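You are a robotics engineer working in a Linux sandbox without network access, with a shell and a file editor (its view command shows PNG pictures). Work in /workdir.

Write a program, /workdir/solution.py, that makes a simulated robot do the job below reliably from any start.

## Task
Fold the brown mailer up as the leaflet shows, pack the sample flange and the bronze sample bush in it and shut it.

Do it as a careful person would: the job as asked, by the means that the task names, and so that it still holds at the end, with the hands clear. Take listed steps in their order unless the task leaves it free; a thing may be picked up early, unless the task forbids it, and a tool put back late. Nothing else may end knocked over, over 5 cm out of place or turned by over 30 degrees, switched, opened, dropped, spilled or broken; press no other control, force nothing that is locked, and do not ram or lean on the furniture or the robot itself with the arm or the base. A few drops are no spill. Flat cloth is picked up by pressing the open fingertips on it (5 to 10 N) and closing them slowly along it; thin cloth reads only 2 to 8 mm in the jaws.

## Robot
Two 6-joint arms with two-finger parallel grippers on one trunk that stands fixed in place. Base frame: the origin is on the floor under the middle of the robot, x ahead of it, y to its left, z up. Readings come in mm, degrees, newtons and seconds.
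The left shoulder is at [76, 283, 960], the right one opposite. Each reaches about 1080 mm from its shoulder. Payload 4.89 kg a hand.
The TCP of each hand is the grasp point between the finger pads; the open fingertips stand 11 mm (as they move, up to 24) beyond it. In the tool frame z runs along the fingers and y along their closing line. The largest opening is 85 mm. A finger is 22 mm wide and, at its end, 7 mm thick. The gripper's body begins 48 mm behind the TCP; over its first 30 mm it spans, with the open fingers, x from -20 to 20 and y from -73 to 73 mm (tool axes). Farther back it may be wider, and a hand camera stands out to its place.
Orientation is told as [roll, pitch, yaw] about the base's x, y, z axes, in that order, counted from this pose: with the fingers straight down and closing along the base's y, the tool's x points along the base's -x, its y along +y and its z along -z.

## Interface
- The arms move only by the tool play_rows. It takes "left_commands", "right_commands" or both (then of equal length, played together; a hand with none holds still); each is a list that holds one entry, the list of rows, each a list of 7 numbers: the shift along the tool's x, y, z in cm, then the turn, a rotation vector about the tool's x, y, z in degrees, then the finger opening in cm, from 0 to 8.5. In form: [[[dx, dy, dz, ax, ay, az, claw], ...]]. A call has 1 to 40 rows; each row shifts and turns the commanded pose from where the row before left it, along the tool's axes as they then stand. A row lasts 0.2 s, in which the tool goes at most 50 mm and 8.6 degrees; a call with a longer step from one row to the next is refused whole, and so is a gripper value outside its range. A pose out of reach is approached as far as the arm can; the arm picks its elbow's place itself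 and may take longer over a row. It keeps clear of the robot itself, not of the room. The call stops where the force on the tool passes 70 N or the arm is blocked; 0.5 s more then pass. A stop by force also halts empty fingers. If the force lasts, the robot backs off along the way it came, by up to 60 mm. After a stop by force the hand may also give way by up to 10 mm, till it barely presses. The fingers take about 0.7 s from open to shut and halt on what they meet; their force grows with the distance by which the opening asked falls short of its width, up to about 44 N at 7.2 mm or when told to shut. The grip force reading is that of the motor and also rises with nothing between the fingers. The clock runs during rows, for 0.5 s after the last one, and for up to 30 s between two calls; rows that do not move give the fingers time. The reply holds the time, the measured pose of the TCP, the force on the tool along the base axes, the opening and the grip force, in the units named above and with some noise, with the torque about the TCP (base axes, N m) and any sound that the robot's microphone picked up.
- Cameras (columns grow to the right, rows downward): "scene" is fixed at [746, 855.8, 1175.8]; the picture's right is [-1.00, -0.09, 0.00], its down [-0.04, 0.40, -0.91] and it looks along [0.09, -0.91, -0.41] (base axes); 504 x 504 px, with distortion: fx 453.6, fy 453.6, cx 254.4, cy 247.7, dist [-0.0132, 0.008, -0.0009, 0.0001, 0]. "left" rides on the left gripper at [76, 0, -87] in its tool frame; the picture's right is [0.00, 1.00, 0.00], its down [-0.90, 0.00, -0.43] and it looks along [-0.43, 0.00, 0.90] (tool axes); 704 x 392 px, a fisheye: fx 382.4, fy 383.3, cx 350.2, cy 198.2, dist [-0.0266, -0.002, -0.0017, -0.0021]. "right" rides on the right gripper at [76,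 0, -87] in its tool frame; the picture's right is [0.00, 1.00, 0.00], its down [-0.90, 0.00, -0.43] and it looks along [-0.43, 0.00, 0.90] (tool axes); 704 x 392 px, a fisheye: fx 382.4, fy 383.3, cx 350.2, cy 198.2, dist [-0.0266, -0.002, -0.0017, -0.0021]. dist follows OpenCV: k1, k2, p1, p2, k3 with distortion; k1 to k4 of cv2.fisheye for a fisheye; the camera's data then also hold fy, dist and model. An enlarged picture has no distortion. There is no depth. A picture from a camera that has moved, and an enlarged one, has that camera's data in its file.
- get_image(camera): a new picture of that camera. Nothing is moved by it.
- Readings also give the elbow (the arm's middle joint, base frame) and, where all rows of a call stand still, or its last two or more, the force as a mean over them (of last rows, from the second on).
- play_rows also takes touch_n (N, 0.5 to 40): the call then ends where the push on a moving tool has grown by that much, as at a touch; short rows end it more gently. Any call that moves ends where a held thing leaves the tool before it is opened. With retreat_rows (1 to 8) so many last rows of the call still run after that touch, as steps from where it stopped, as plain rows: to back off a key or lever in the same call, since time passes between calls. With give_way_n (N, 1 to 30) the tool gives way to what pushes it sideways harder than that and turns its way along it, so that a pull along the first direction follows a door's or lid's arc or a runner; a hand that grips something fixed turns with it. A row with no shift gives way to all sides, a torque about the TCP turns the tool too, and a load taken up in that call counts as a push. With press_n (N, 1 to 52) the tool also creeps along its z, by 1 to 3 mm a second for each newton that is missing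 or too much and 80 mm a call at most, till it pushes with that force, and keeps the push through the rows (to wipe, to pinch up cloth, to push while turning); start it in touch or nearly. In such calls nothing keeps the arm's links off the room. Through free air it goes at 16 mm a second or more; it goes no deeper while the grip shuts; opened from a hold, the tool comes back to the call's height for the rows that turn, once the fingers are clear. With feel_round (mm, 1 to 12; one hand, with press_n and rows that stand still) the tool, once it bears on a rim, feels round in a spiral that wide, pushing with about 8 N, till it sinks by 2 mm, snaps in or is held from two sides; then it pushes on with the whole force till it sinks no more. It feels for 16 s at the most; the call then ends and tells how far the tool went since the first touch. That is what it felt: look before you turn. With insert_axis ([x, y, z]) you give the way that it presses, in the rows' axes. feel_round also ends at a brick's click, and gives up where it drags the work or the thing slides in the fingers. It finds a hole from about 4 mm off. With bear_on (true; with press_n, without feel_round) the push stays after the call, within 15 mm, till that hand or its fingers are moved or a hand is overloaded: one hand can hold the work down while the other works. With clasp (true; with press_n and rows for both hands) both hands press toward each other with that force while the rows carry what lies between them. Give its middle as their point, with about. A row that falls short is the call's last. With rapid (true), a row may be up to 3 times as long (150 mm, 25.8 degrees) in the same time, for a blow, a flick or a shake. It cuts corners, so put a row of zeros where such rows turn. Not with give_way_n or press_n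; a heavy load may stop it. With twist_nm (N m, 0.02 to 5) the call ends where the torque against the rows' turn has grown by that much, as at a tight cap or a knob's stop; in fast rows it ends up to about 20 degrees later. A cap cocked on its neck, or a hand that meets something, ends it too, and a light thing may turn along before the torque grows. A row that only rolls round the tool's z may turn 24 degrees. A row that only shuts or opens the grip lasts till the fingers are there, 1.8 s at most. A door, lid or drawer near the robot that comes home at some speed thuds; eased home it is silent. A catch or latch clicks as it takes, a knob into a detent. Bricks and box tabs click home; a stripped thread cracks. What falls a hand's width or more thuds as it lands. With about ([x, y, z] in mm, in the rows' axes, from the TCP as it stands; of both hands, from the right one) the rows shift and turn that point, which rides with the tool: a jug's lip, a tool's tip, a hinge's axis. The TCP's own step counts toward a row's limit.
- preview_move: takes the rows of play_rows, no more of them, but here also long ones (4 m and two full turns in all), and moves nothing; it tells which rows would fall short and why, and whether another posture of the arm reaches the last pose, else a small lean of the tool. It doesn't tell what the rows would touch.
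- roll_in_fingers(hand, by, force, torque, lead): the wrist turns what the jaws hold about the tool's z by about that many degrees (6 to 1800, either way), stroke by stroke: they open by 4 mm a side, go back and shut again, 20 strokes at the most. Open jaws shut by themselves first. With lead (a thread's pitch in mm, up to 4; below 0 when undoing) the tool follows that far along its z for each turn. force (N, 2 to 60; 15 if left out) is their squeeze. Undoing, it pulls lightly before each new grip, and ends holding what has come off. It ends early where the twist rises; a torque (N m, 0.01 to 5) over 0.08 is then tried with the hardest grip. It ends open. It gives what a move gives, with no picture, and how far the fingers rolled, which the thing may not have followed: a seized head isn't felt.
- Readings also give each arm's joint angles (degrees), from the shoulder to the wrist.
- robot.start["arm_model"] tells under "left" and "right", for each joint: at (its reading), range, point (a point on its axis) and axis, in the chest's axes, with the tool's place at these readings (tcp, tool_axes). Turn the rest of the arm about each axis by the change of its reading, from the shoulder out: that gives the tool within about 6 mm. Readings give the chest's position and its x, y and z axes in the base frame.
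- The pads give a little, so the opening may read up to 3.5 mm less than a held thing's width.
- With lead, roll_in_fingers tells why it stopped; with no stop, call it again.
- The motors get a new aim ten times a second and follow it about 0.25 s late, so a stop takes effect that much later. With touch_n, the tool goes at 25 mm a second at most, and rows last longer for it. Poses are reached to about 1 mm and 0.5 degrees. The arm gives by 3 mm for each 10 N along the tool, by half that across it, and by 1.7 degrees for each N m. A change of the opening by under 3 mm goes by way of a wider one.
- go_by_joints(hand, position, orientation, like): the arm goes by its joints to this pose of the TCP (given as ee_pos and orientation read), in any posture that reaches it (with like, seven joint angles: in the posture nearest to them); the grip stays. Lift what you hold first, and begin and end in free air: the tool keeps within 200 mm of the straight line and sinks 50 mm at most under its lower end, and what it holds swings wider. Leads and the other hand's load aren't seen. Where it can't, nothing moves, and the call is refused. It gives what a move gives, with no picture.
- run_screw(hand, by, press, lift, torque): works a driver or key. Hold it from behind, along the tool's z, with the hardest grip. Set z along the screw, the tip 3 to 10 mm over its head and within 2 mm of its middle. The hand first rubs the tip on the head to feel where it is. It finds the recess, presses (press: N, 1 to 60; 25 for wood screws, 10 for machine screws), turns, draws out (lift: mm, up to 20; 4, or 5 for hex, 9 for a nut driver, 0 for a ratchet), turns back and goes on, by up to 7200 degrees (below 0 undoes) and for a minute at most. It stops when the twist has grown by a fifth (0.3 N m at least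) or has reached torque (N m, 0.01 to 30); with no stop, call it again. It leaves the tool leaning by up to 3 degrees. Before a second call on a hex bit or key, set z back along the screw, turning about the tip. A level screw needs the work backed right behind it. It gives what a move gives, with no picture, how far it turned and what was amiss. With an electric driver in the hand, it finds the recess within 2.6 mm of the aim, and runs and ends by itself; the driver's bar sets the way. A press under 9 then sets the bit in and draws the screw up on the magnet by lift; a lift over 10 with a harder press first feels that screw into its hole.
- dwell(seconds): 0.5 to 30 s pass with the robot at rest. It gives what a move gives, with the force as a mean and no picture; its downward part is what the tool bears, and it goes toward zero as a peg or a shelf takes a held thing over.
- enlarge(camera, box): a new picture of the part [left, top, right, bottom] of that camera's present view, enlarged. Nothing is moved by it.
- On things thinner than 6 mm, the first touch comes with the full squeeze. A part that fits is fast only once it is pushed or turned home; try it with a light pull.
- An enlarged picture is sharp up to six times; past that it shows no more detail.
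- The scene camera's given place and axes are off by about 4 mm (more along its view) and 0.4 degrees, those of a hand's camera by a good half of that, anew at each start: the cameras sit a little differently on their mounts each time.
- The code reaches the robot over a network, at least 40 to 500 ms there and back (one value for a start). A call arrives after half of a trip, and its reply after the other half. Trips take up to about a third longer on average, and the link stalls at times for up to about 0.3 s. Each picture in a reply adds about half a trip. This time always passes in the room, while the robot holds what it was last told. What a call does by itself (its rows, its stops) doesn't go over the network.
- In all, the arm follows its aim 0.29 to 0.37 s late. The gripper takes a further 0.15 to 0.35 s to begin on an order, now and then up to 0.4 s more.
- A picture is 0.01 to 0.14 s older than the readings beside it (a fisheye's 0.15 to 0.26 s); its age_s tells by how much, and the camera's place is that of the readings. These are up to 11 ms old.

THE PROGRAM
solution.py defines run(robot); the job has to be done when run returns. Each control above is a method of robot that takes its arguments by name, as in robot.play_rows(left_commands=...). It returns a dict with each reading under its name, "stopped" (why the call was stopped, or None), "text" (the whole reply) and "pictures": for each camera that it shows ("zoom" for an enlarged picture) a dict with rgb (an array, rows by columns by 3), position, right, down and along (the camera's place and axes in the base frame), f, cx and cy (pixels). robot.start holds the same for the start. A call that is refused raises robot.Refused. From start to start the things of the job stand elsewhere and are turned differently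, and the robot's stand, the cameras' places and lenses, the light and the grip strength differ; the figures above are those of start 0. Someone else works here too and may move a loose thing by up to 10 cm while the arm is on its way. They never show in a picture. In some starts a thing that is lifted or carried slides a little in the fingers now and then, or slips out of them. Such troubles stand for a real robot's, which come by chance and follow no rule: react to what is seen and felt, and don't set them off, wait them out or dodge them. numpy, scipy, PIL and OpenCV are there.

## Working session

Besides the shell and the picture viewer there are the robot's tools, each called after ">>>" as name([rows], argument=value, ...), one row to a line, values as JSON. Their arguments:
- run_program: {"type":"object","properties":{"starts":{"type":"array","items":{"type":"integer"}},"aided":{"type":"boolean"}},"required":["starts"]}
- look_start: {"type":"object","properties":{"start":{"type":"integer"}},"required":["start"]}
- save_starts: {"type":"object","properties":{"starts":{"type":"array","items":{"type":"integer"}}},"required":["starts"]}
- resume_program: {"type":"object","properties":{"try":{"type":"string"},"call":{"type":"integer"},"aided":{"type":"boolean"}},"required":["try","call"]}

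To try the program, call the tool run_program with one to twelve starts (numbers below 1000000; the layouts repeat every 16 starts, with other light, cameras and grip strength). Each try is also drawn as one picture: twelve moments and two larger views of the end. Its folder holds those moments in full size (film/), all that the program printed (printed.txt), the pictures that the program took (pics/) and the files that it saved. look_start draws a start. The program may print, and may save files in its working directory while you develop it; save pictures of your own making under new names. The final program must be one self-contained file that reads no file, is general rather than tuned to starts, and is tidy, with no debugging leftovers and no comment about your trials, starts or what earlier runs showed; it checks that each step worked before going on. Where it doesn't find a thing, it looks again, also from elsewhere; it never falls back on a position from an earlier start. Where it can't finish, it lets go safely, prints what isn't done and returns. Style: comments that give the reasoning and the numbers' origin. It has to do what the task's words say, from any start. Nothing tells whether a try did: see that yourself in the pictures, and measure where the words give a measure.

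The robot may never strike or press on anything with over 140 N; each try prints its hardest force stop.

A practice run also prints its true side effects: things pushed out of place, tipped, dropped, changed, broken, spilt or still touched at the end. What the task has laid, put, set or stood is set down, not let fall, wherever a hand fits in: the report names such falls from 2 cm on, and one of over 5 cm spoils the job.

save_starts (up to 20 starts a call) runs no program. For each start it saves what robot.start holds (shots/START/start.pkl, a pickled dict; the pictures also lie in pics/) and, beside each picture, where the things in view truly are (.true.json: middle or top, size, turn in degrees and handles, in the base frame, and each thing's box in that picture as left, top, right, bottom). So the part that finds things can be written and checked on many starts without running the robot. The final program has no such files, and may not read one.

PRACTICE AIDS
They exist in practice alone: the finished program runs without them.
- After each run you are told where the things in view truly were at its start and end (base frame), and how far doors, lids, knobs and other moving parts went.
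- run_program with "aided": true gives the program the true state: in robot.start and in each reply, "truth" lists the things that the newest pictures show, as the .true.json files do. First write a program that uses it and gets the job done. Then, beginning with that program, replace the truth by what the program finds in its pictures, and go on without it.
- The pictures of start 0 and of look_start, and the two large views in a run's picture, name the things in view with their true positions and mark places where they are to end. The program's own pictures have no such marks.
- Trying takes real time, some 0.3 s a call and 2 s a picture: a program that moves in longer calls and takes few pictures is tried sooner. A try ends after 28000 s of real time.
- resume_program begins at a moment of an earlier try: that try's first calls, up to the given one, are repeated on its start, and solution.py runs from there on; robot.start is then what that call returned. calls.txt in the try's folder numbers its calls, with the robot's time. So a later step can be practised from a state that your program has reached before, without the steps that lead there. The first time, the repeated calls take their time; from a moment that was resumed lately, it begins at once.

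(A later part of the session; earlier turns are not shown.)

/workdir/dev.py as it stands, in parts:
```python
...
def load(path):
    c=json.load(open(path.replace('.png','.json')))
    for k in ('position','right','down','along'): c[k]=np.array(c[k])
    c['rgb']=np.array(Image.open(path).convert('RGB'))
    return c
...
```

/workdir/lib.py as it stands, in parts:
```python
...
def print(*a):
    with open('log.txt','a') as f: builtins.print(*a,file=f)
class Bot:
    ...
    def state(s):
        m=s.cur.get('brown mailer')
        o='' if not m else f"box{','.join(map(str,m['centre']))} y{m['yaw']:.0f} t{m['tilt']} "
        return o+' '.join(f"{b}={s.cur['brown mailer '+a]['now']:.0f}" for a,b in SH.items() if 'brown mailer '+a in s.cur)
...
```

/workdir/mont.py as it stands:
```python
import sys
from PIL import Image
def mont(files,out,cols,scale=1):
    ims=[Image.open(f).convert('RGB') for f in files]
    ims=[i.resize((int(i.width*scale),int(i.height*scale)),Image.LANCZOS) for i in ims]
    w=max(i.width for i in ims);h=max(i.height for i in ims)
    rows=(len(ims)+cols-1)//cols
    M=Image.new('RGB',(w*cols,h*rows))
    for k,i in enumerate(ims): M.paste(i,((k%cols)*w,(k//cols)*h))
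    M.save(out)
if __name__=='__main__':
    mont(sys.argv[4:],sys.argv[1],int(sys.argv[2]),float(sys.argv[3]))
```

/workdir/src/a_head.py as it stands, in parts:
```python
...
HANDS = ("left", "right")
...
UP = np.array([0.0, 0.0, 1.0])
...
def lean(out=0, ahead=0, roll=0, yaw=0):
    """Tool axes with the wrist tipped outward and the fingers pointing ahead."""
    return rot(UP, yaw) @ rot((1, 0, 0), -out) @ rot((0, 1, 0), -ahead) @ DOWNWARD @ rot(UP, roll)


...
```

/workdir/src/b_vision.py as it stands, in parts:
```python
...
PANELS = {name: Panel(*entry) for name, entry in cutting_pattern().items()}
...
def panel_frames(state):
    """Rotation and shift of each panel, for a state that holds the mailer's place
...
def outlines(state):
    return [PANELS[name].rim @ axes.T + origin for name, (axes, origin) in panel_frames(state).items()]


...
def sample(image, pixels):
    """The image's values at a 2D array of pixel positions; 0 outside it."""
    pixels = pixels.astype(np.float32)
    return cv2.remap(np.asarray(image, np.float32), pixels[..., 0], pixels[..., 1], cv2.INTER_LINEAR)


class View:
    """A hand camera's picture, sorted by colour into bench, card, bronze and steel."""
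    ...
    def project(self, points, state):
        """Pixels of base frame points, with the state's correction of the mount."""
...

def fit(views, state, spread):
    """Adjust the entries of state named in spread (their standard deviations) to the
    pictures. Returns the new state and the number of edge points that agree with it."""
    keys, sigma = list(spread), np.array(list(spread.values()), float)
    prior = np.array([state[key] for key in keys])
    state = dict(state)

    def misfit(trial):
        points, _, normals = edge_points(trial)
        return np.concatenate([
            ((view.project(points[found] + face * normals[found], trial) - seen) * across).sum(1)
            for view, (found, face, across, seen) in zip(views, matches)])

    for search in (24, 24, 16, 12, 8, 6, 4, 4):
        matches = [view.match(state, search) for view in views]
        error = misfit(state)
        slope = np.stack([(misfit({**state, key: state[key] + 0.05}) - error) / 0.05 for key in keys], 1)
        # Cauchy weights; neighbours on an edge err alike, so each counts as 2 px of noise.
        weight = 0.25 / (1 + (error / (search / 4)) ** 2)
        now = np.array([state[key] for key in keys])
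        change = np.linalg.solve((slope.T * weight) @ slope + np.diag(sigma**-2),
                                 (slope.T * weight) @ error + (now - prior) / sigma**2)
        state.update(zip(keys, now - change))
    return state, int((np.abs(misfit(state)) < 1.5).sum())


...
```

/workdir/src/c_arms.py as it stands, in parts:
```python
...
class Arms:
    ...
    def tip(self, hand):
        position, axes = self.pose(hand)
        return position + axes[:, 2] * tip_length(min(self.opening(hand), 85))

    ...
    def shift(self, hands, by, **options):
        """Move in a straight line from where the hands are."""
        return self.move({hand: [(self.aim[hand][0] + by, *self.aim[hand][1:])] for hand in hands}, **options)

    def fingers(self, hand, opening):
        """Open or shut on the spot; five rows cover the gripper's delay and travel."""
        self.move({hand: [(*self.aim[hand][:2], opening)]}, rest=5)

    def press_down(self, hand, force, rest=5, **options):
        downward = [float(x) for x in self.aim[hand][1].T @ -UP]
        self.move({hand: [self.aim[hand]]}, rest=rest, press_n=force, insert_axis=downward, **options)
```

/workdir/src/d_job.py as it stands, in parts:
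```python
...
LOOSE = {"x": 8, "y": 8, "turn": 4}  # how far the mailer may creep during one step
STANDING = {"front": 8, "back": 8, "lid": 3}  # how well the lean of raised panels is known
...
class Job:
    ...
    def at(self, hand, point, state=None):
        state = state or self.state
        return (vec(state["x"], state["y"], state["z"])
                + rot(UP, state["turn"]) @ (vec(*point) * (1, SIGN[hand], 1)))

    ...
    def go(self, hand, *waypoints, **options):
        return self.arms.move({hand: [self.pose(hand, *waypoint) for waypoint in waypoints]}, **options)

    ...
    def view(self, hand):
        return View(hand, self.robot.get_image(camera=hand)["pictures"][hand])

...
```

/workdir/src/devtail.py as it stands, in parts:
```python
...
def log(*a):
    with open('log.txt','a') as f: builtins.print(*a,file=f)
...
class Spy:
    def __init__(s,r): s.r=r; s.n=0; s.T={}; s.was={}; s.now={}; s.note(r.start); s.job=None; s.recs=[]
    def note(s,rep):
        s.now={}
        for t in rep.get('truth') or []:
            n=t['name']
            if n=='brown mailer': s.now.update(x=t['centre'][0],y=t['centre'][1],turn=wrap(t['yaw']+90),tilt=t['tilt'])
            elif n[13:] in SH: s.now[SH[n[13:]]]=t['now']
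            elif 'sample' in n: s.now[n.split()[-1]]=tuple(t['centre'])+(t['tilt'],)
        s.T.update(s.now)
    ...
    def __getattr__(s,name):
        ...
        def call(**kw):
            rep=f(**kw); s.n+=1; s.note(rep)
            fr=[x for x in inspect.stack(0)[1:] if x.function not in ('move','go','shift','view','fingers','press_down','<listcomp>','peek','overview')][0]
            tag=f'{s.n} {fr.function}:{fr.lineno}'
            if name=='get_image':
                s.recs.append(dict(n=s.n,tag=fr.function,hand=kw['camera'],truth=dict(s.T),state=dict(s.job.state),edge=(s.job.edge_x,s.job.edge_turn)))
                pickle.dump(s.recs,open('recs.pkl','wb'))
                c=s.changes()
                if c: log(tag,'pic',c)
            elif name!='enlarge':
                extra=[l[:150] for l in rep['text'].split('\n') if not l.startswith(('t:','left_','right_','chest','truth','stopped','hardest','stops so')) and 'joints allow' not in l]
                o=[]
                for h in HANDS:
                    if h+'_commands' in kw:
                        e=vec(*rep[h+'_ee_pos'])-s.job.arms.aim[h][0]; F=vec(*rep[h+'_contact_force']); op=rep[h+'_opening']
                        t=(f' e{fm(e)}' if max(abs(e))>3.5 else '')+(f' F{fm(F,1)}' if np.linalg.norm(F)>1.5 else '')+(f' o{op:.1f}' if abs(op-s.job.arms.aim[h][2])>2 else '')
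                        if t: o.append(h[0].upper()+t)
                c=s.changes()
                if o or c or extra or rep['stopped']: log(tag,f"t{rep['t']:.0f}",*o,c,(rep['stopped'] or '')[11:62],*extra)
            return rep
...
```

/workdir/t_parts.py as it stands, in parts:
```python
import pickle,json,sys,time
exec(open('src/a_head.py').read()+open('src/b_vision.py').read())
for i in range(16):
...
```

```bash
cd /workdir && cat > L <<'E'
#!/bin/bash
d=$(ls -d /workdir/runs/* | tail -${1:-1} | head -1); echo $d; cat $d/log.txt | sed 's/  */ /g'; tail -5 $d/printed.txt
E
./L | cut -c1-160
```

```text
/workdir/runs/024_start0
1 survey:482 t2 x=767 y=139 turn=-7 flange=848,-255,748,0 bush=903,279,748,0 
 3 fit n=482 764.7,139.9,-6.5 ERR -2.3,0.9,0.5
6 pick:544 t9 flange=863,-311,748,0 
13 pick:542 t22 L e2,0,5 
16 pick:545 t26 L o37.6 
17 clear_work_area:570 t29 L F-1.1,0.8,-0.8 o37.6 bush=827,422,761,0 
18 put:549 t30 L o37.6 bush=828,422,758,1 
19 put:550 t32 L o37.6 bush=827,422,749,0 row 6 (left hand): the force on the tool changed by
23 drag:615 t47 L F0.6,-0.2,1.9 R e3,6,-3 F2.4,6.3,16.8 x=667 y=-4 turn=-5 
24 drag:616 t48 R e-3,0,-7 x=665 y=-6 
 27 fit n=359 664.2,-5.6,-5.0 ERR -0.8,0.4,-0.0
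28 drag:612 t55 R F-0.2,0.4,4.0 
29 drag:615 t59 L F2.6,-0.8,6.6 R F-2.0,-1.9,5.7 x=662 y=0 turn=-1 
30 drag:616 t60 L e-2,-1,-5 
 33 fit n=334 660.3,1.1,-0.3 ERR -0.7,1.1,-0.3
34 stand_by:465 t66 R e-1,1,-4 
 47 fit n=1061 660.9,0.9,-0.5 ERR -0.1,0.9,-0.5
 mount 1.1,-0.7,-2.7,-0.4,0.2,0.1 -1.1,-1.0,0.7,0.0,-0.1,0.3
49 raise_back_wall:645 t92 L F0.6,-0.1,2.8 x=658 tilt=20 F=-4 
50 raise_back_wall:646 t93 lid=-2 B=-3 
51 raise_back_wall:648 t96 x=661 tilt=6 F=-1 B=-0 
52 raise_back_wall:649 t98 L F2.2,2.8,29.7 tilt=0 lid=4 B=6 
53 raise_back_wall:650 t102 tk=2 B=124 lid=9 
54 raise_back_wall:651 t104 R F0.4,-0.7,1.8 B=129 lid=1 
55 raise_back_wall:653 t112 R e4,-2,4 F5.6,-5.9,9.2 B=145 lid=-3 lbe=-24 rbe=-24 
56 raise_back_wall:654 t116 rbe=-10 B=84 lbe=-10 lid=-0 
58 raise_back_wall:657 t119 L e0,-2,-13 
61 hold_down:664 t127 R F-3.7,-4.6,32.1 
 63 fit n=98 662.2,0.9,0.0 B=84 lid=-0 ERR 0.2,0.9,0.0,0.5,0.0
65 raise_front_wall:673 t141 L e-2,-2,11 F-7.9,2.6,19.7 x=663 F=147 rfe=-28 lfe=-28 
66 raise_front_wall:673 t144 L e-2,-2,11 F-7.0,2.9,19.9 
67 raise_front_wall:674 t147 rfe=-13 lfe=-13 F=86 
 69 fit n=107 663.4,1.4,-0.4 F=85 B=84 lid=-0 ERR 0.4,0.4,-0.4,-0.8,0.3,0.1
70 do:824 t151 R e-2,1,-15 
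72 drag:615 t158 L F3.3,2.1,8.6 R F3.4,0.1,8.2 x=635 
73 drag:616 t159 L e-1,-3,-5 R e-1,-1,-5 
74 do:826 t161 B=80 
 75 fit n=147 634.3,0.6,-0.4 F=85 B=81 lid=-1 ERR 0.3,0.6,-0.4,-0.8,1.0,-0.8
77 hold_down:664 t166 R F-5.6,0.1,31.9 
 79 fit n=92 634.3,0.2,-0.4 F=85 B=81 lid=-0 ERR 0.3,0.2,-0.4,-0.5,0.2,0.2
81 fold_ear:695 t181 L F1.7,0.5,1.1 lfe=162 F=79 
82 fold_ear:696 t184 lfe=93 
84 fold_ear:698 t188 L F-1.5,-0.4,0.7 F=91 
85 fold_ear:699 t189 F=86 
87 fold_ear:695 t201 L F-0.5,2.5,-1.1 lbe=155 B=73 
88 fold_ear:696 t204 lbe=89 
89 fold_ear:697 t206 B=74 
90 fold_ear:698 t208 L F6.1,2.9,1.1 x=633 lw=18 B=87 rw=-4 
91 fold_ear:699 t210 lw=5 rw=-1 B=84 
 93 fit n=88 634.7,0.8,0.6 F=86 B=87 lid=-2 ERR 1.7,1.8,0.6,0.0,2.6,-2.5
95 roll_side:716 t219 li=5 lr=6 ls=88 
96 roll_side:717 t222 L F0.3,-0.6,2.9 li=12 lr=70 ls=90 
97 roll_side:718 t223 li=1 lr=32 
98 roll_side:720 t226 ls=46 
99 roll_side:721 t231 L F0.5,0.9,1.7 lr=80 li=10 ls=90 lbe=91 
100 roll_side:723 t232 L F-0.8,-0.6,1.7 li=55 lr=93 
101 roll_side:724 t235 L F-2.3,-3.8,1.5 x=635 li=101 lr=72 lfe=89 
102 roll_side:725 t241 L F0.1,-5.9,0.0 o9.5 li=110 lr=70 
104 roll_side:727 t247 L F-1.2,-0.8,-0.8 
106 roll_side:729 t252 L F-3.2,1.9,20.5 
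107 roll_side:730 t253 L e0,1,-10 
110 grip_side:736 t259 L F-0.6,-2.3,-0.5 o9.6 
111 do:830 t260 R e1,0,-16 x=637 
112 stand_by:465 t262 turn=1 
113 carry_box:747 t264 L o9.3 x=635 
 115 fit n=123 633.5,0.0,0.3 F=86 B=85 lid=-1 ERR -0.5,0.0,0.3,0.3,1.1,-2.1
117 fold_ear:695 t277 rfe=160 
118 fold_ear:696 t280 rfe=92 
120 fold_ear:698 t284 R F0.0,-1.6,1.7 F=89 
123 fold_ear:695 t297 rbe=161 
124 fold_ear:696 t300 rbe=92 
125 fold_ear:697 t302 R e5,0,2 
126 fold_ear:698 t304 R F2.4,-1.4,0.3 x=632 turn=-1 rw=4 B=91 
127 fold_ear:699 t306 x=634 rw=1 
 129 fit n=143 634.5,0.1,0.0 F=86 B=93 lid=-1 ERR 0.5,0.1,0.0,-3.1,1.5,-2.0
130 roll_side:709 t311 R F0.1,-1.5,1.2 
131 roll_side:716 t316 R F-0.7,-1.3,-0.5 ri=4 rr=5 rw=4 rs=89 
132 roll_side:717 t318 R F0.9,-0.3,2.0 ri=11 rr=71 lid=-6 
133 roll_side:718 t320 ri=1 B=89 rr=33 
134 roll_side:720 t322 rs=47 
135 roll_side:721 t326 R F0.9,-0.8,2.2 rr=78 ri=9 rs=90 
136 roll_side:723 t328 ri=46 rr=99 
137 roll_side:724 t330 R F-0.7,4.3,2.3 o18.8 ri=83 rr=84 rfe=89 rbe=89 
138 roll_side:725 t332 R F-1.4,-2.0,3.2 o9.2 rr=70 ri=110 
139 roll_side:726 t335 rr=76 ri=103 
142 roll_side:729 t342 R e0,1,-6 F-5.7,0.2,21.1 rr=95 ri=84 heard: click
143 roll_side:730 t343 R e-2,-2,-10 
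144 stand_by:465 t346 R e-1,0,4 
145 carry_box:747 t348 L F1.0,-0.1,2.3 o9.2 x=698 y=19 
146 release_side:739 t350 y=23 lr=63 li=89 ls=88 lbe=89 
147 release_side:740 t351 x=692 y=42 tilt=17 lr=55 li=78 ls=84 
148 do:838 t354 L o11.2 y=68 turn=-3 tilt=12 lr=27 li=134 ls=90 
 149 fit n=117 725.8,-3.6,-3.3 F=76 B=86 lid=-1 ERR 33.8,-71.6,-0.3,-13.1,-2.6,5.8
150 stand_by:465 t356 L o10.6 x=681 y=213 lr=38 li=130 
151 pick:542 t359 R e4,0,-4 y=209 tilt=16 lr=46 li=127 
153 pick:544 t361 lr=48 
154 pick:545 t363 R F-0.2,0.9,1.8 o26.9 
155 pack:579 t368 R o26.9 tilt=18 flange=690,38,824,0 
156 put:549 t369 R F0.4,-0.7,-1.6 o26.9 flange=685,37,760,1 lr=50 
157 put:550 t372 R o26.9 flange=688,38,749,0 li=125 row 6 (right hand): the force on the tool changed b
160 stand_by:465 t378 y=207 
161 pick:542 t381 x=707 y=293 turn=-8 tilt=24 li=75 lr=21 ls=50 lid=-8 B=86 
163 pick:544 t383 L F0.7,0.6,5.3 x=738 y=276 turn=1 tilt=91 li=84 lr=25 ls=38 lid=-1 B=91 
164 pick:545 t385 L e1,0,4 F-0.6,-0.2,6.8 o37.7 x=732 y=268 turn=3 tilt=89 bush=822,423,748,0 li=75 lr=18 ls=32 lid=-3 
165 pack:579 t389 L o37.7 x=671 y=33 turn=70 tilt=73 flange=681,13,748,0 bush=682,99,823,1 lid=-8 ls=52 
166 put:549 t391 L e3,-1,49 F-0.6,0.9,5.0 o37.7 x=669 y=14 turn=72 tilt=91 flange=663,-44,748,0 bush=685,97,804,2 F=91 lid=-0 row 4 (left hand): the force on th
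Traceback (most recent call last):
 File "solution.py", line 949, in run
 try: dev(SPY)
 ~~~^^^^^
 File "solution.py", line 951, in dev
 def dev(robot): _run(robot)
 ~~~~^^^^^^^
 File "solution.py", line 881, in run
 Job(robot).do()
 ~~~~~~~~~~~~~^^
 File "solution.py", line 841, in do
 self.pack(part)
 ~~~~~~~~~^^^^^^
 File "solution.py", line 581, in pack
 self.put(hand, part, place, 2 * SKIN, ahead)
 ~~~~~~~~^^^^^^^^^^^^^^^^^^^^^^^^^^^^^^^^^^^^
 File "solution.py", line 549, in put
 self.arms.move({hand: [self.over(part, xy, floor + 8, ahead, 0)]}, speed=100, rest=1)
 ~~~~~~~~~~~~~~^^^^^^^^^^^^^^^^^^^^^^^^^^^^^^^^^^^^^^^^^^^^^^^^^^^^^^^^^^^^^^^^^^^^^^^
 File "solution.py", line 398, in move
 raise Trouble(f"a move was cut short ({stop})")
<run_path>.Trouble: a move was cut short (stopped in row 4 (left hand): the force on the tool passed its limit at 70 N (the readings are from after the stop); t
```

```bash
cd /workdir && python3 - <<'E'
s=open('src/devtail.py').read()
s=s.replace("            rep=f(**kw); s.n+=1; s.note(rep)\n","""            if s.job: s.states[s.n]=(dict(s.job.state),s.job.edge_x,s.job.edge_turn,[p.xy for p in s.job.parts],{h:s.claw.get(h) for h in HANDS}); pickle.dump(s.states,open('states.pkl','wb'))
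            for h in HANDS:
                if h+'_commands' in kw: s.claw[h]=kw[h+'_commands'][0][-1][6]*10
            rep=f(**kw); s.n+=1; s.note(rep)
""").replace("s.recs=[]","s.recs=[]; s.states={}; s.claw={}")
s+='''def restore(robot,run,n):
    j=Job(robot); robot.n=n
    j.state,j.edge_x,j.edge_turn,xy,claw=pickle.load(open(f'/workdir/runs/{run}/states.pkl','rb'))[n]
    for p,q in zip(j.parts,xy): p.xy=q
    for h in HANDS:
        if claw[h] is not None: j.arms.aim[h]=(*j.arms.aim[h][:2],claw[h]); robot.claw[h]=claw[h]
    return j
def show(*k): log('   true',*(f'{x}={SPY.T.get(x)}' for x in k))
def snap(j,pad=150,at=(0,0,60)):
    if not hasattr(SPY,'cam_'): SPY.cam_=SPY.get_image(camera='scene')['pictures']['scene']
    c=SPY.cam_; d=j.at('left',at)-c['position']; z=d@c['along']
    x=c['cx']+c['f']*(d@c['right'])/z; y=c['cy']+c['f']*(d@c['down'])/z; r=pad*c['f']/z
    SPY.enlarge(camera='scene',box=[int(max(0,x-r)),int(max(0,y-r)),int(min(504,x+r)),int(min(504,y+r))])
'''
open('src/devtail.py','w').write(s)
E
sed -n 98,108p runs/024_start0/calls.txt
cat > x.py <<'E'
def dev(robot):
    j=Job(robot); r=[r for r in pickle.load(open('/workdir/runs/024_start0/recs.pkl','rb')) if r['n']==93][0]
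    j.state=r['state']; j.state.update(x=634.7,y=.8,turn=.6); j.edge_x,j.edge_turn=r['edge']
    K=('x','y','turn','left side','left ridge','left inner','front','back','left front ear','left back ear')
    j.view('left'); snap(j,90,(0,90,40)); show(*K)
    for f in (10,20,30,40):
        j.arms.press_down('left',f,rest=15); log(f,j.arms.tip('left')-j.at('left',(0,0,0))); show(*K)
        j.arms.shift(['left'],UP*20); j.go('left',((-5,89,69),lean(0,4),0))
    j.go('left',((40,40,120),lean(-10,0),85),rest=3); j.view('left')
E
./B x.py
```

```text
98 226.1 s play_rows
99 230.6 s play_rows
100 232.5 s play_rows
101 234.6 s play_rows
102 241.4 s play_rows
103 244.8 s play_rows
104 246.7 s play_rows
105 247.6 s play_rows
106 252.5 s play_rows
107 253.4 s play_rows
108 255.0 s play_rows
976 solution.py
```

>>> resume_program(try="024_start0", call=105, aided=true)

```text
start 0: the program ran to its end; ended at 248 s after 1 calls; force stops 0; side effects: pk box is still touched; pk box right side is still touched; picture: runs/025_start0/film.png
truly, at the start (base frame, mm): brown mailer middle [767.0, 139.0, 741.0], turned -97.0 degrees; sample flange middle [848.0, -255.0, 748.0], turned 97.0 degrees; brown mailer inside top [771.0, 139.0, 743.0], turned -97.0 degrees; bronze sample bush middle [903.0, 279.0, 748.0], turned 99.0 degrees; brown mailer left front ear middle [700.0, 260.0, 741.0], turned to -0.0 degrees (shut 90.0, open 0.0); brown mailer right inner wall middle [745.0, -50.0, 741.0], turned to -0.0 degrees (shut 90.0, open 0.0); brown mailer left inner wall middle [789.0, 329.0, 741.0], turned to -0.0 degrees (shut 90.0, open 0.0); brown mailer left wall top middle [785.0, 296.0, 741.0], turned to -0.0 degrees (shut 90.0, open 0.0); brown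 mailer left outer wall middle [781.0, 263.0, 741.0], turned to -0.0 degrees (shut 90.0, open 0.0); brown mailer right front ear middle [674.0, 37.0, 741.0], turned to -0.0 degrees (shut 90.0, open 0.0); brown mailer right wall top middle [748.0, -17.0, 741.0], turned to -0.0 degrees (shut 90.0, open 0.0); brown mailer right outer wall middle [752.0, 16.0, 741.0], turned to -0.0 degrees (shut 90.0, open 0.0); brown mailer front wall middle [685.0, 149.0, 741.0], turned to 0.0 degrees (shut 90.0, open 0.0); brown mailer left back ear middle [860.0, 242.0, 741.0], turned to 0.0 degrees (shut 90.0, open 0.0); brown mailer right back ear middle [834.0, 18.0, 741.0], turned to 0.0 degrees (shut 90.0, open 0.0); brown mailer back wall middle [848.0, 130.0, 741.0], turned to -0.0 degrees (shut 90.0, open 0.0)
truly, at the end (base frame, mm): brown mailer middle [635.0, 0.0, 741.0], turned -90.0 degrees; sample flange middle [863.0, -311.0, 748.0], turned 89.0 degrees; brown mailer inside top [639.0, 0.0, 743.0], turned -90.0 degrees; bronze sample bush middle [827.0, 422.0, 748.0], turned 99.0 degrees; brown mailer right outer wall middle [635.0, -124.0, 741.0], turned to -0.1 degrees (shut 90.0, open 0.0); brown mailer left wall top middle [635.0, 90.0, 804.0], turned to 69.4 degrees (shut 90.0, open 0.0); brown mailer right back ear middle [693.0, -113.0, 770.0], turned to -9.5 degrees (shut 90.0, open 0.0); brown mailer right wall top middle [634.0, -158.0, 741.0], turned to 0.8 degrees (shut 90.0, open 0.0); brown mailer left inner wall middle [635.0, 86.0, 775.0], turned to 109.3 degrees (shut 90.0, open 0.0); brown mailer left outer wall middle [635.0, 93.0, 772.0], turned to 89.8 degrees (shut 90.0, open 0.0); brown mailer left front ear middle [604.0, 90.0, 772.0], turned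 to 89.5 degrees (shut 90.0, open 0.0); brown mailer left lid wing middle [696.0, 104.0, 852.0], turned to 4.8 degrees (shut 90.0, open 0.0); brown mailer left back ear middle [667.0, 90.0, 773.0], turned to 89.5 degrees (shut 90.0, open 0.0); brown mailer right front ear middle [576.0, -112.0, 770.0], turned to -12.6 degrees (shut 90.0, open 0.0); brown mailer right inner wall middle [634.0, -191.0, 742.0], turned to 0.1 degrees (shut 90.0, open 0.0); brown mailer right lid wing middle [697.0, -105.0, 852.0], turned to -1.3 degrees (shut 90.0, open 0.0)
truly, parts that move: brown mailer left front ear turns from 90 (shut) to 0 (open) degrees: -0 at the start, -28.2 to 161.7 on the way, 89.5 at the end; brown mailer right inner wall turns from 90 (shut) to 0 (open) degrees: -0 at the start, -0 to 0.2 on the way, 0.1 at the end; brown mailer left inner wall turns from 90 (shut) to 0 (open) degrees: -0 at the start, -0 to 110.3 on the way, 109.3 at the end; brown mailer left wall top turns from 90 (shut) to 0 (open) degrees: -0 at the start, -0.1 to 92.8 on the way, 69.4 at the end; brown mailer left outer wall turns from 90 (shut) to 0 (open) degrees: -0 at the start, -0 to 90.5 on the way, 89.8 at the end; brown mailer right front ear turns from 90 (shut) to 0 (open) degrees: -0 at the start, -28.2 to -0 on the way, -12.6 at the end; brown mailer right wall top turns from 90 (shut) to 0 (open) degrees: -0 at the start, -0.2 to 1 on the way, 0.8 at the end; brown mailer right outer wall turns from 90 (shut) to 0 (open) degrees: -0 at the start, -0.1 to -0 on the way, -0.1 at the end
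```

```bash
cd /workdir && ./L | cut -c1-200; d=$(ls -d runs/* | tail -1); python3 mont.py v/a.png 2 1 $d/pics/*left.png $d/pics/*zoom.png
```

```text
/workdir/runs/025_start0
1 dev:972 pic x=635 flange=863,-311,748,0 bush=827,422,748,0 lr=69 rbe=-10 li=109 ls=90 lfe=90 lw=5 lbe=90 rfe=-13
Traceback (most recent call last):
 File "solution.py", line 952, in run
 try: dev(SPY)
 ~~~^^^^^
 File "solution.py", line 972, in dev
 j.view('left'); snap(j,90,(0,90,40)); show(*K)
 ~~~~^^^^^^^^^^^^^^^^
 File "solution.py", line 965, in snap
 c=SPY.cam_; d=j.at('left',at)-c['position']; z=d@c['along']
 ~^^^^^^^^^^^^
TypeError: 'function' object is not subscriptable
Traceback (most recent call last):
  File "/workdir/mont.py", line 12, in <module>
    mont(sys.argv[4:],sys.argv[1],int(sys.argv[2]),float(sys.argv[3]))
    ~~~~^^^^^^^^^^^^^^^^^^^^^^^^^^^^^^^^^^^^^^^^^^^^^^^^^^^^^^^^^^^^^^
  File "/workdir/mont.py", line 4, in mont
    ims=[Image.open(f).convert('RGB') for f in files]
         ~~~~~~~~~~^^^
FileNotFoundError: [Errno 2] No such file or directory: 'runs/025_start0/pics/*zoom.png'
```

View /workdir/v/a.png

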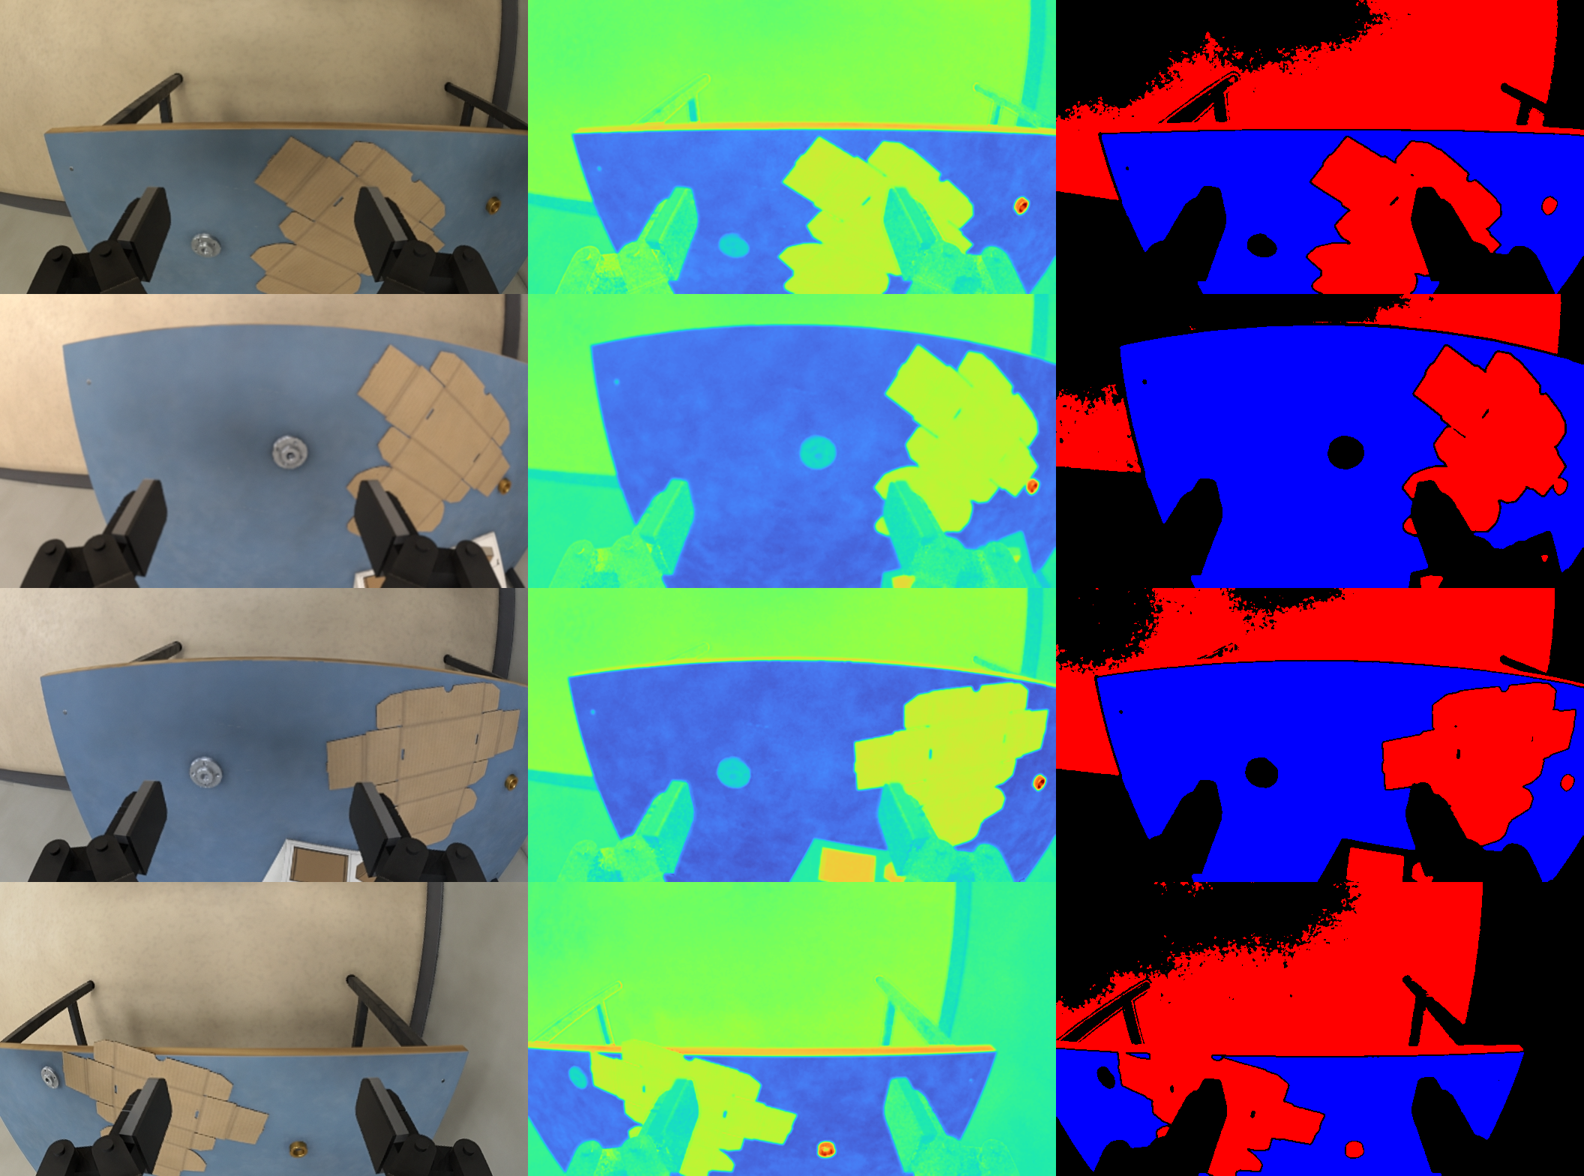

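```bash
cd /workdir && sed -i "s/if not hasattr(SPY,'cam_'):/if 'cam_' not in SPY.__dict__:/" src/devtail.py
cat > x.py <<'E'
def dev(robot):
    j=Job(robot); r=[r for r in pickle.load(open('/workdir/runs/024_start0/recs.pkl','rb')) if r['n']==93][0]
    j.state=r['state']; j.state.update(x=634.7,y=.8,turn=.6); j.edge_x,j.edge_turn=r['edge']
    K=('x','y','left side','left ridge','left inner','front','back','left front ear','left back ear')
    j.arms.aim['left']=(*j.arms.aim['left'][:2],0)
    j.view('left'); show(*K)
    j.arms.fingers('left',7); show(*K)
    for f in (10,20,30):
        j.arms.press_down('left',f,rest=8); log(f,j.arms.tip('left')-j.at('left',(0,0,0)),j.arms.reply['left_grasp_force']); show(*K)
    j.view('left')
    j.arms.fingers('left',40); show(*K);j.view('left')
    j.go('left', ((-8, 90, 80), lean(0,4), 40), ((-5, 89, 80), lean(0,4), 0), rest=3)
    for f in (20,35):
        j.go('left',((-5,89,69),lean(0,4),0))
        j.arms.press_down('left',f,rest=15); log(f,j.arms.tip('left')-j.at('left',(0,0,0))); show(*K)
        j.arms.shift(['left'],UP*20)
E
./B x.py
```

```text
983 solution.py
```

>>> resume_program(try="024_start0", call=102, aided=true)

```text
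start 0: the program ran to its end; ended at 268 s after 15 calls; force stops 0; side effects: pk box is still touched; pk box right side is still touched; picture: runs/026_start0/film.png
truly, at the start (base frame, mm): brown mailer middle [767.0, 139.0, 741.0], turned -97.0 degrees; sample flange middle [848.0, -255.0, 748.0], turned 97.0 degrees; brown mailer inside top [771.0, 139.0, 743.0], turned -97.0 degrees; bronze sample bush middle [903.0, 279.0, 748.0], turned 99.0 degrees; brown mailer left front ear middle [700.0, 260.0, 741.0], turned to -0.0 degrees (shut 90.0, open 0.0); brown mailer right inner wall middle [745.0, -50.0, 741.0], turned to -0.0 degrees (shut 90.0, open 0.0); brown mailer left inner wall middle [789.0, 329.0, 741.0], turned to -0.0 degrees (shut 90.0, open 0.0); brown mailer left wall top middle [785.0, 296.0, 741.0], turned to -0.0 degrees (shut 90.0, open 0.0); brown mailer left outer wall middle [781.0, 263.0, 741.0], turned to -0.0 degrees (shut 90.0, open 0.0); brown mailer right front ear middle [674.0, 37.0, 741.0], turned to -0.0 degrees (shut 90.0, open 0.0); brown mailer right wall top middle [748.0, -17.0, 741.0], turned to -0.0 degrees (shut 90.0, open 0.0); brown mailer right outer wall middle [752.0, 16.0, 741.0], turned to -0.0 degrees (shut 90.0, open 0.0); brown mailer front wall middle [685.0, 149.0, 741.0], turned to 0.0 degrees (shut 90.0, open 0.0); brown mailer left back ear middle [860.0, 242.0, 741.0], turned to 0.0 degrees (shut 90.0, open 0.0); brown mailer right back ear middle [834.0, 18.0, 741.0], turned to 0.0 degrees (shut 90.0, open 0.0); brown mailer back wall middle [848.0, 130.0, 741.0], turned to -0.0 degrees (shut 90.0, open 0.0)
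truly, at the end (base frame, mm): brown mailer middle [636.0, 0.0, 741.0], turned -90.0 degrees; sample flange middle [863.0, -311.0, 748.0], turned 89.0 degrees; brown mailer inside top [640.0, 0.0, 743.0], turned -90.0 degrees; bronze sample bush middle [827.0, 422.0, 748.0], turned 99.0 degrees; brown mailer right outer wall middle [635.0, -124.0, 741.0], turned to -0.1 degrees (shut 90.0, open 0.0); brown mailer left wall top middle [636.0, 90.0, 802.0], turned to 92.5 degrees (shut 90.0, open 0.0); brown mailer right back ear middle [693.0, -113.0, 770.0], turned to -9.5 degrees (shut 90.0, open 0.0); brown mailer right wall top middle [635.0, -158.0, 741.0], turned to 0.8 degrees (shut 90.0, open 0.0); brown mailer left inner wall middle [636.0, 86.0, 773.0], turned to 86.9 degrees (shut 90.0, open 0.0); brown mailer left outer wall middle [636.0, 93.0, 772.0], turned to 89.5 degrees (shut 90.0, open 0.0); brown mailer left front ear middle [605.0, 90.0, 772.0], turned to 89.4 degrees (shut 90.0, open 0.0); brown mailer left back ear middle [668.0, 90.0, 773.0], turned to 89.4 degrees (shut 90.0, open 0.0); brown mailer left lid wing middle [696.0, 103.0, 852.0], turned to 4.7 degrees (shut 90.0, open 0.0); brown mailer right front ear middle [576.0, -112.0, 770.0], turned to -12.6 degrees (shut 90.0, open 0.0); brown mailer right inner wall middle [634.0, -191.0, 742.0], turned to 0.1 degrees (shut 90.0, open 0.0); brown mailer right lid wing middle [697.0, -105.0, 852.0], turned to -1.3 degrees (shut 90.0, open 0.0)
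truly, parts that move: brown mailer left front ear turns from 90 (shut) to 0 (open) degrees: -0 at the start, -28.2 to 161.7 on the way, 89.4 at the end; brown mailer right inner wall turns from 90 (shut) to 0 (open) degrees: -0 at the start, -0 to 0.2 on the way, 0.1 at the end; brown mailer left inner wall turns from 90 (shut) to 0 (open) degrees: -0 at the start, -0 to 110.3 on the way, 86.9 at the end; brown mailer left wall top turns from 90 (shut) to 0 (open) degrees: -0 at the start, -0.1 to 93 on the way, 92.5 at the end; brown mailer left outer wall turns from 90 (shut) to 0 (open) degrees: -0 at the start, -0 to 90.5 on the way, 89.5 at the end; brown mailer right front ear turns from 90 (shut) to 0 (open) degrees: -0 at the start, -28.2 to -0 on the way, -12.6 at the end; brown mailer right wall top turns from 90 (shut) to 0 (open) degrees: -0 at the start, -0.2 to 1 on the way, 0.8 at the end; brown mailer right outer wall turns from 90 (shut) to 0 (open) degrees: -0 at the start, -0.1 to -0 on the way, -0.1 at the end
```

```bash
cd /workdir && ./L | cut -c1-200; d=$(ls -d runs/* | tail -1); python3 mont.py v/a.png 2 1 runs/025*/pics/*left.png $(ls $d/pics/*left.png | tail -1); ls runs/024*/pics/*.png | tr '\n' ' ' | sed 's/runs.024_start0.pics.//g'
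```

```text
/workdir/runs/026_start0
1 dev:973 pic x=635 flange=863,-311,748,0 bush=827,422,748,0 li=110 lr=70 ls=90 lfe=90 rbe=-10 lbe=90 rfe=-13 lw=5 F=86
 true x=635.0 y=0.0 left side=89.9 left ridge=69.7 left inner=110.3 front=85.8 back=None left front ear=89.5 left back ear=89.5
2 dev:974 t244 L F-2.2,-1.6,-1.0 o9.1 
 true x=635.0 y=0.0 left side=89.9 left ridge=69.8 left inner=110.3 front=85.8 back=None left front ear=89.5 left back ear=89.5
3 dev:976 t247 L F-0.7,0.7,9.2 o9.9 
10 [-7.56481212 89.06370223 24.69479584] 21.6
 true x=635.0 y=0.0 left side=90.0 left ridge=69.9 left inner=110.2 front=85.8 back=None left front ear=89.5 left back ear=89.5
4 dev:976 t249 L F-4.3,1.7,20.1 o9.9 
20 [-7.52271413 89.10620392 24.59782408] 22.1
 true x=635.0 y=0.0 left side=90.0 left ridge=70.7 left inner=109.4 front=85.8 back=None left front ear=89.5 left back ear=89.5
5 dev:976 t252 L F-7.6,3.9,28.6 o9.9 li=99 lr=82 heard: click
30 [-7.09603204 89.20996924 22.3074617 ] 22.8
 true x=635.0 y=0.0 left side=90.0 left ridge=81.8 left inner=98.7 front=85.8 back=None left front ear=89.5 left back ear=89.5
 true x=635.0 y=0.0 left side=89.5 left ridge=81.2 left inner=98.1 front=85.8 back=None left front ear=89.4 left back ear=89.4
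9 dev:979 t257 L e-3,1,-13 
11 dev:982 t262 L e0,-1,-5 F-2.1,-0.4,21.4 lr=91 li=88 
20 [-5.90979238 87.76132706 63.74878151]
 true x=635.0 y=0.0 left side=90.3 left ridge=91.3 left inner=88.0 front=85.8 back=None left front ear=90.0 left back ear=89.8
12 dev:983 t263 L e0,0,-9 
13 dev:981 t264 L F0.0,-1.2,1.5 
14 dev:982 t268 L e0,-1,-5 F-8.0,1.2,35.8 
35 [-5.95104956 88.21622116 63.64600497]
 true x=636.0 y=0.0 left side=90.4 left ridge=93.0 left inner=86.3 front=85.8 back=None left front ear=90.1 left back ear=90.0
15 dev:983 t268 L e0,1,-16 
000_left.png 000_right.png 000_scene.png 002_left.png 003_right.png 006_right.png 017_left.png 033_left.png 034_right.png 041_left.png 042_right.png 046_left.png 048_left.png 051_left.png 054_right.png 057_right.png 059_right.png 081_left.png 090_left.png 097_left.png 102_left.png 119_left.png 145_right.png 161_right.png 184_left.png 187_right.png 198_left.png 
```

```bash
cd /workdir && d=runs/024_start0/pics; python3 mont.py v/a.png 2 1 $d/102_left.png $d/119_left.png $d/161_right.png $d/017_left.png $d/006_right.png $d/002_left.png
```

```text
(no output)
```

View /workdir/v/a.png

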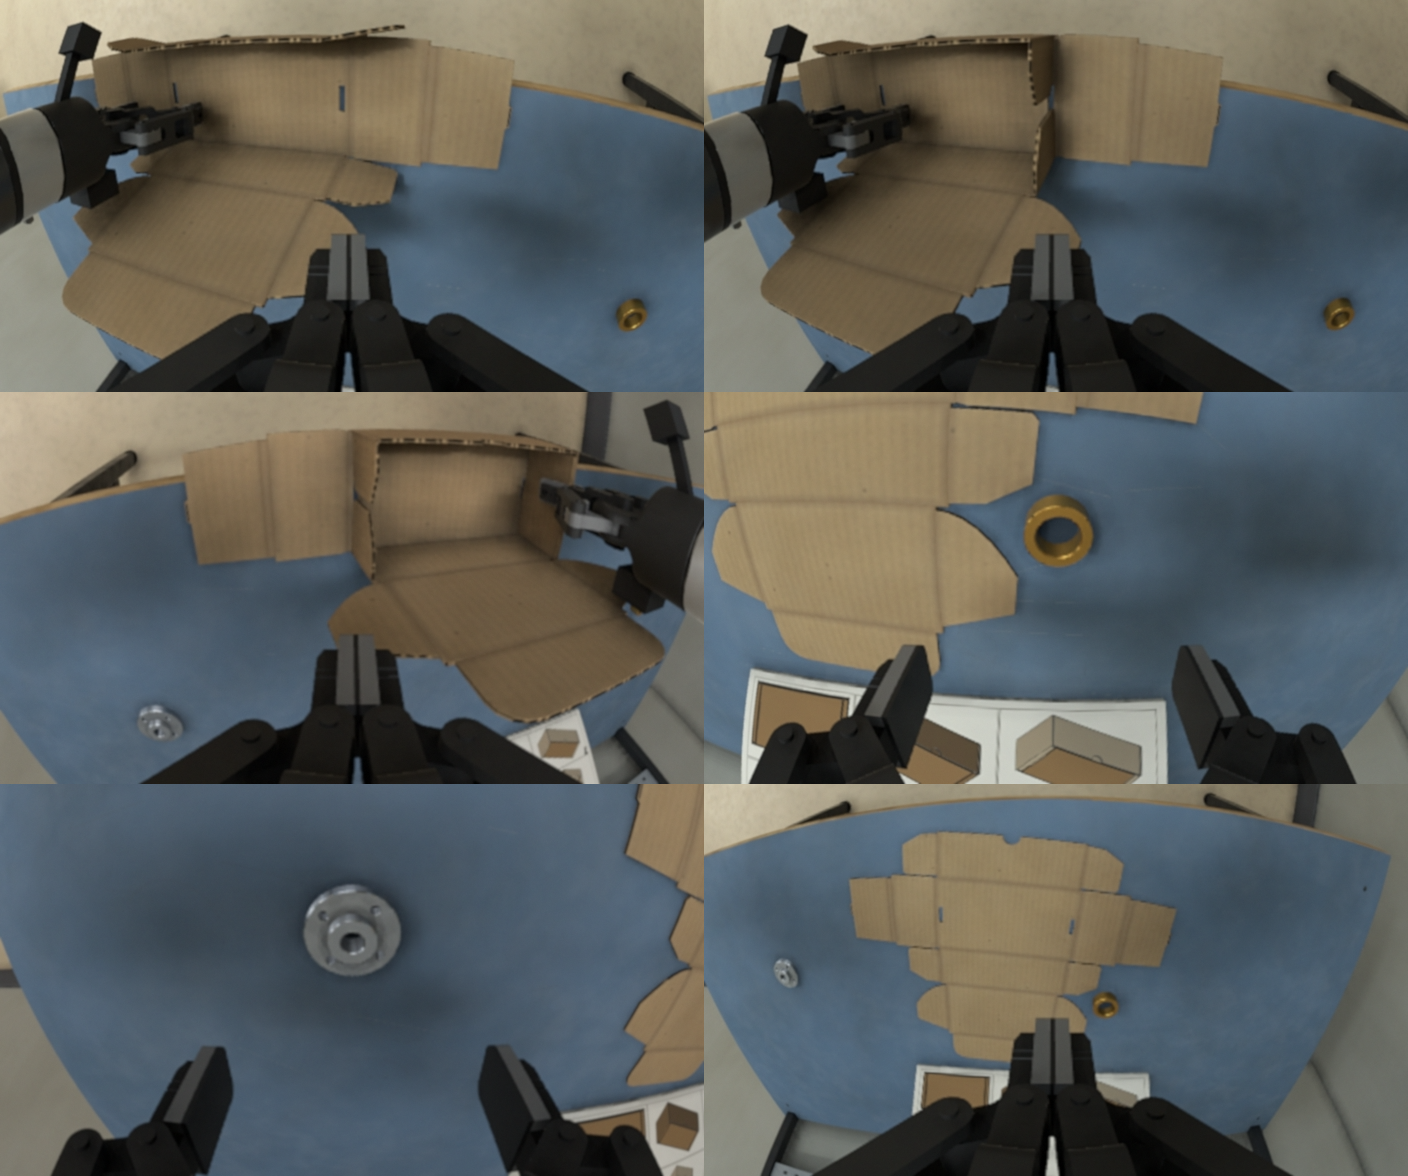

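```bash
cd /workdir && python3 - <<'E'
s=open('src/b_vision.py').read()
s=s.replace('''

def fit(views''','''
    def crease_angle(self, state, name, angles):
        """(angle, contrast) at which a panel's cut edges, thin dark lines, fit the picture best."""
        around = cv2.morphologyEx(self.light, cv2.MORPH_CLOSE, np.ones((9, 9)))
        dark = cv2.GaussianBlur((around - self.light) / (around + 30), (0, 0), 1.5)
        panel = PANELS[name]
        scores = []
        for angle in angles:
            axes, origin = panel_frames({**state, name: angle})[name]
            points = panel.points @ axes.T + origin
            sight = self.camera["position"] - points
            facing = (panel.normals @ axes.T * sight).sum(1) / np.linalg.norm(sight, axis=1)
            weight = np.maximum(facing, 0) * (panel.reach > 8) + 1e-9
            scores.append(np.average(sample(dark, self.project(points, state)[None])[0], weights=weight))
        return float(angles[np.argmax(scores)]), max(scores)


def fit(views''')
open('src/b_vision.py','w').write(s)
E
cat > off.py <<'E'
import pickle,json,sys,time,glob
exec(''.join(open(f).read() for f in sorted(glob.glob('/workdir/src/[a-d]_*.py'))))
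from PIL import Image
from dev import load
def recs(run):
    d=glob.glob(f'/workdir/runs/{run}*')[0]; R=[r for r in pickle.load(open(d+'/recs.pkl','rb')) if r['hand']!='scene']
    P=[p for p in sorted(glob.glob(d+'/pics/*t.png'),key=lambda p:int(p.split('/')[-1].split('_')[0]))][-len(R):]
    for r,p in zip(R,P): assert r['hand'] in p.split('/')[-1],(r['n'],p); r['file']=p
    return R
def vw(r): return View(r['hand'],load(r['file']))
def draw(v,st,sc=1):
    im=cv2.resize(v.camera['rgb'],None,fx=sc,fy=sc,interpolation=cv2.INTER_CUBIC)
    for l in outlines(st): cv2.polylines(im,[np.round(((v.project(l,st)+.5)*sc-.5)*16).astype(np.int32)],True,(0,255,0),1,cv2.LINE_AA,4)
    return im
E
cat > t.py <<'E'
from off import *
for r in recs('024'):
    if r['n']<60 or r['n']>140: continue
    v=vw(r); st,n=fit([v],r['state'],{**LOOSE,**STANDING}); h=r['hand']; o=[]
    for k,A in (('front',np.arange(0,115)),(h+' front ear',np.arange(-30,130,2)),(h+' back ear',np.arange(-30,130,2)),(h+' wing',np.arange(-30,130,2)),('tuck',np.arange(-20,120,2))):
        a,c=v.crease_angle(st,k,A); o.append(f"{k[-9:]} {a:.0f}/{r['truth'][k]:.0f} ({c:.2f})")
        if k=='front': st[k]=a
    print(r['n'],*o)
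E
python3 t.py
```

```text
63 front 83/-1 (0.04) front ear -2/0 (0.15)  back ear -28/-10 (0.08) left wing -2/0 (0.07) tuck 58/1 (0.03)
69 front 90/86 (0.10) front ear -16/-13 (0.12)  back ear -30/-10 (0.08) left wing -4/0 (0.07) tuck 58/1 (0.03)
75 front 91/86 (0.11) front ear 0/-13 (0.14)  back ear -30/-10 (0.08) left wing -2/0 (0.09) tuck 0/1 (0.08)
79 front 90/86 (0.12) front ear -16/-13 (0.18)  back ear -30/-10 (0.07) left wing -2/0 (0.07) tuck 62/1 (0.04)
93 front 90/86 (0.11) front ear 94/93 (0.09)  back ear 92/89 (0.06) left wing -2/5 (0.09) tuck 54/1 (0.03)
115 front 91/86 (0.13) front ear -18/-13 (0.12)  back ear -12/-10 (0.07) ight wing -20/-1 (0.05) tuck 58/1 (0.03)
129 front 93/89 (0.14) front ear 96/92 (0.08)  back ear 94/92 (0.08) ight wing -30/1 (0.06) tuck 0/1 (0.08)
```

```bash
cd /workdir && cat > t.py <<'E'
from off import *
ims=[]
for r in recs('024'):
    if r['n'] not in (79,129): continue
    v=vw(r); st={**r['state'],**{k:x for k,x in r['truth'].items() if k in PANELS}}; st,n=fit([v],st,LOOSE)
    im=draw(v,st,3); ims.append(im[30:750,450:1650])
Image.fromarray(np.vstack(ims)).save('v/a.png')
E
python3 t.py
```

```text
(no output)
```

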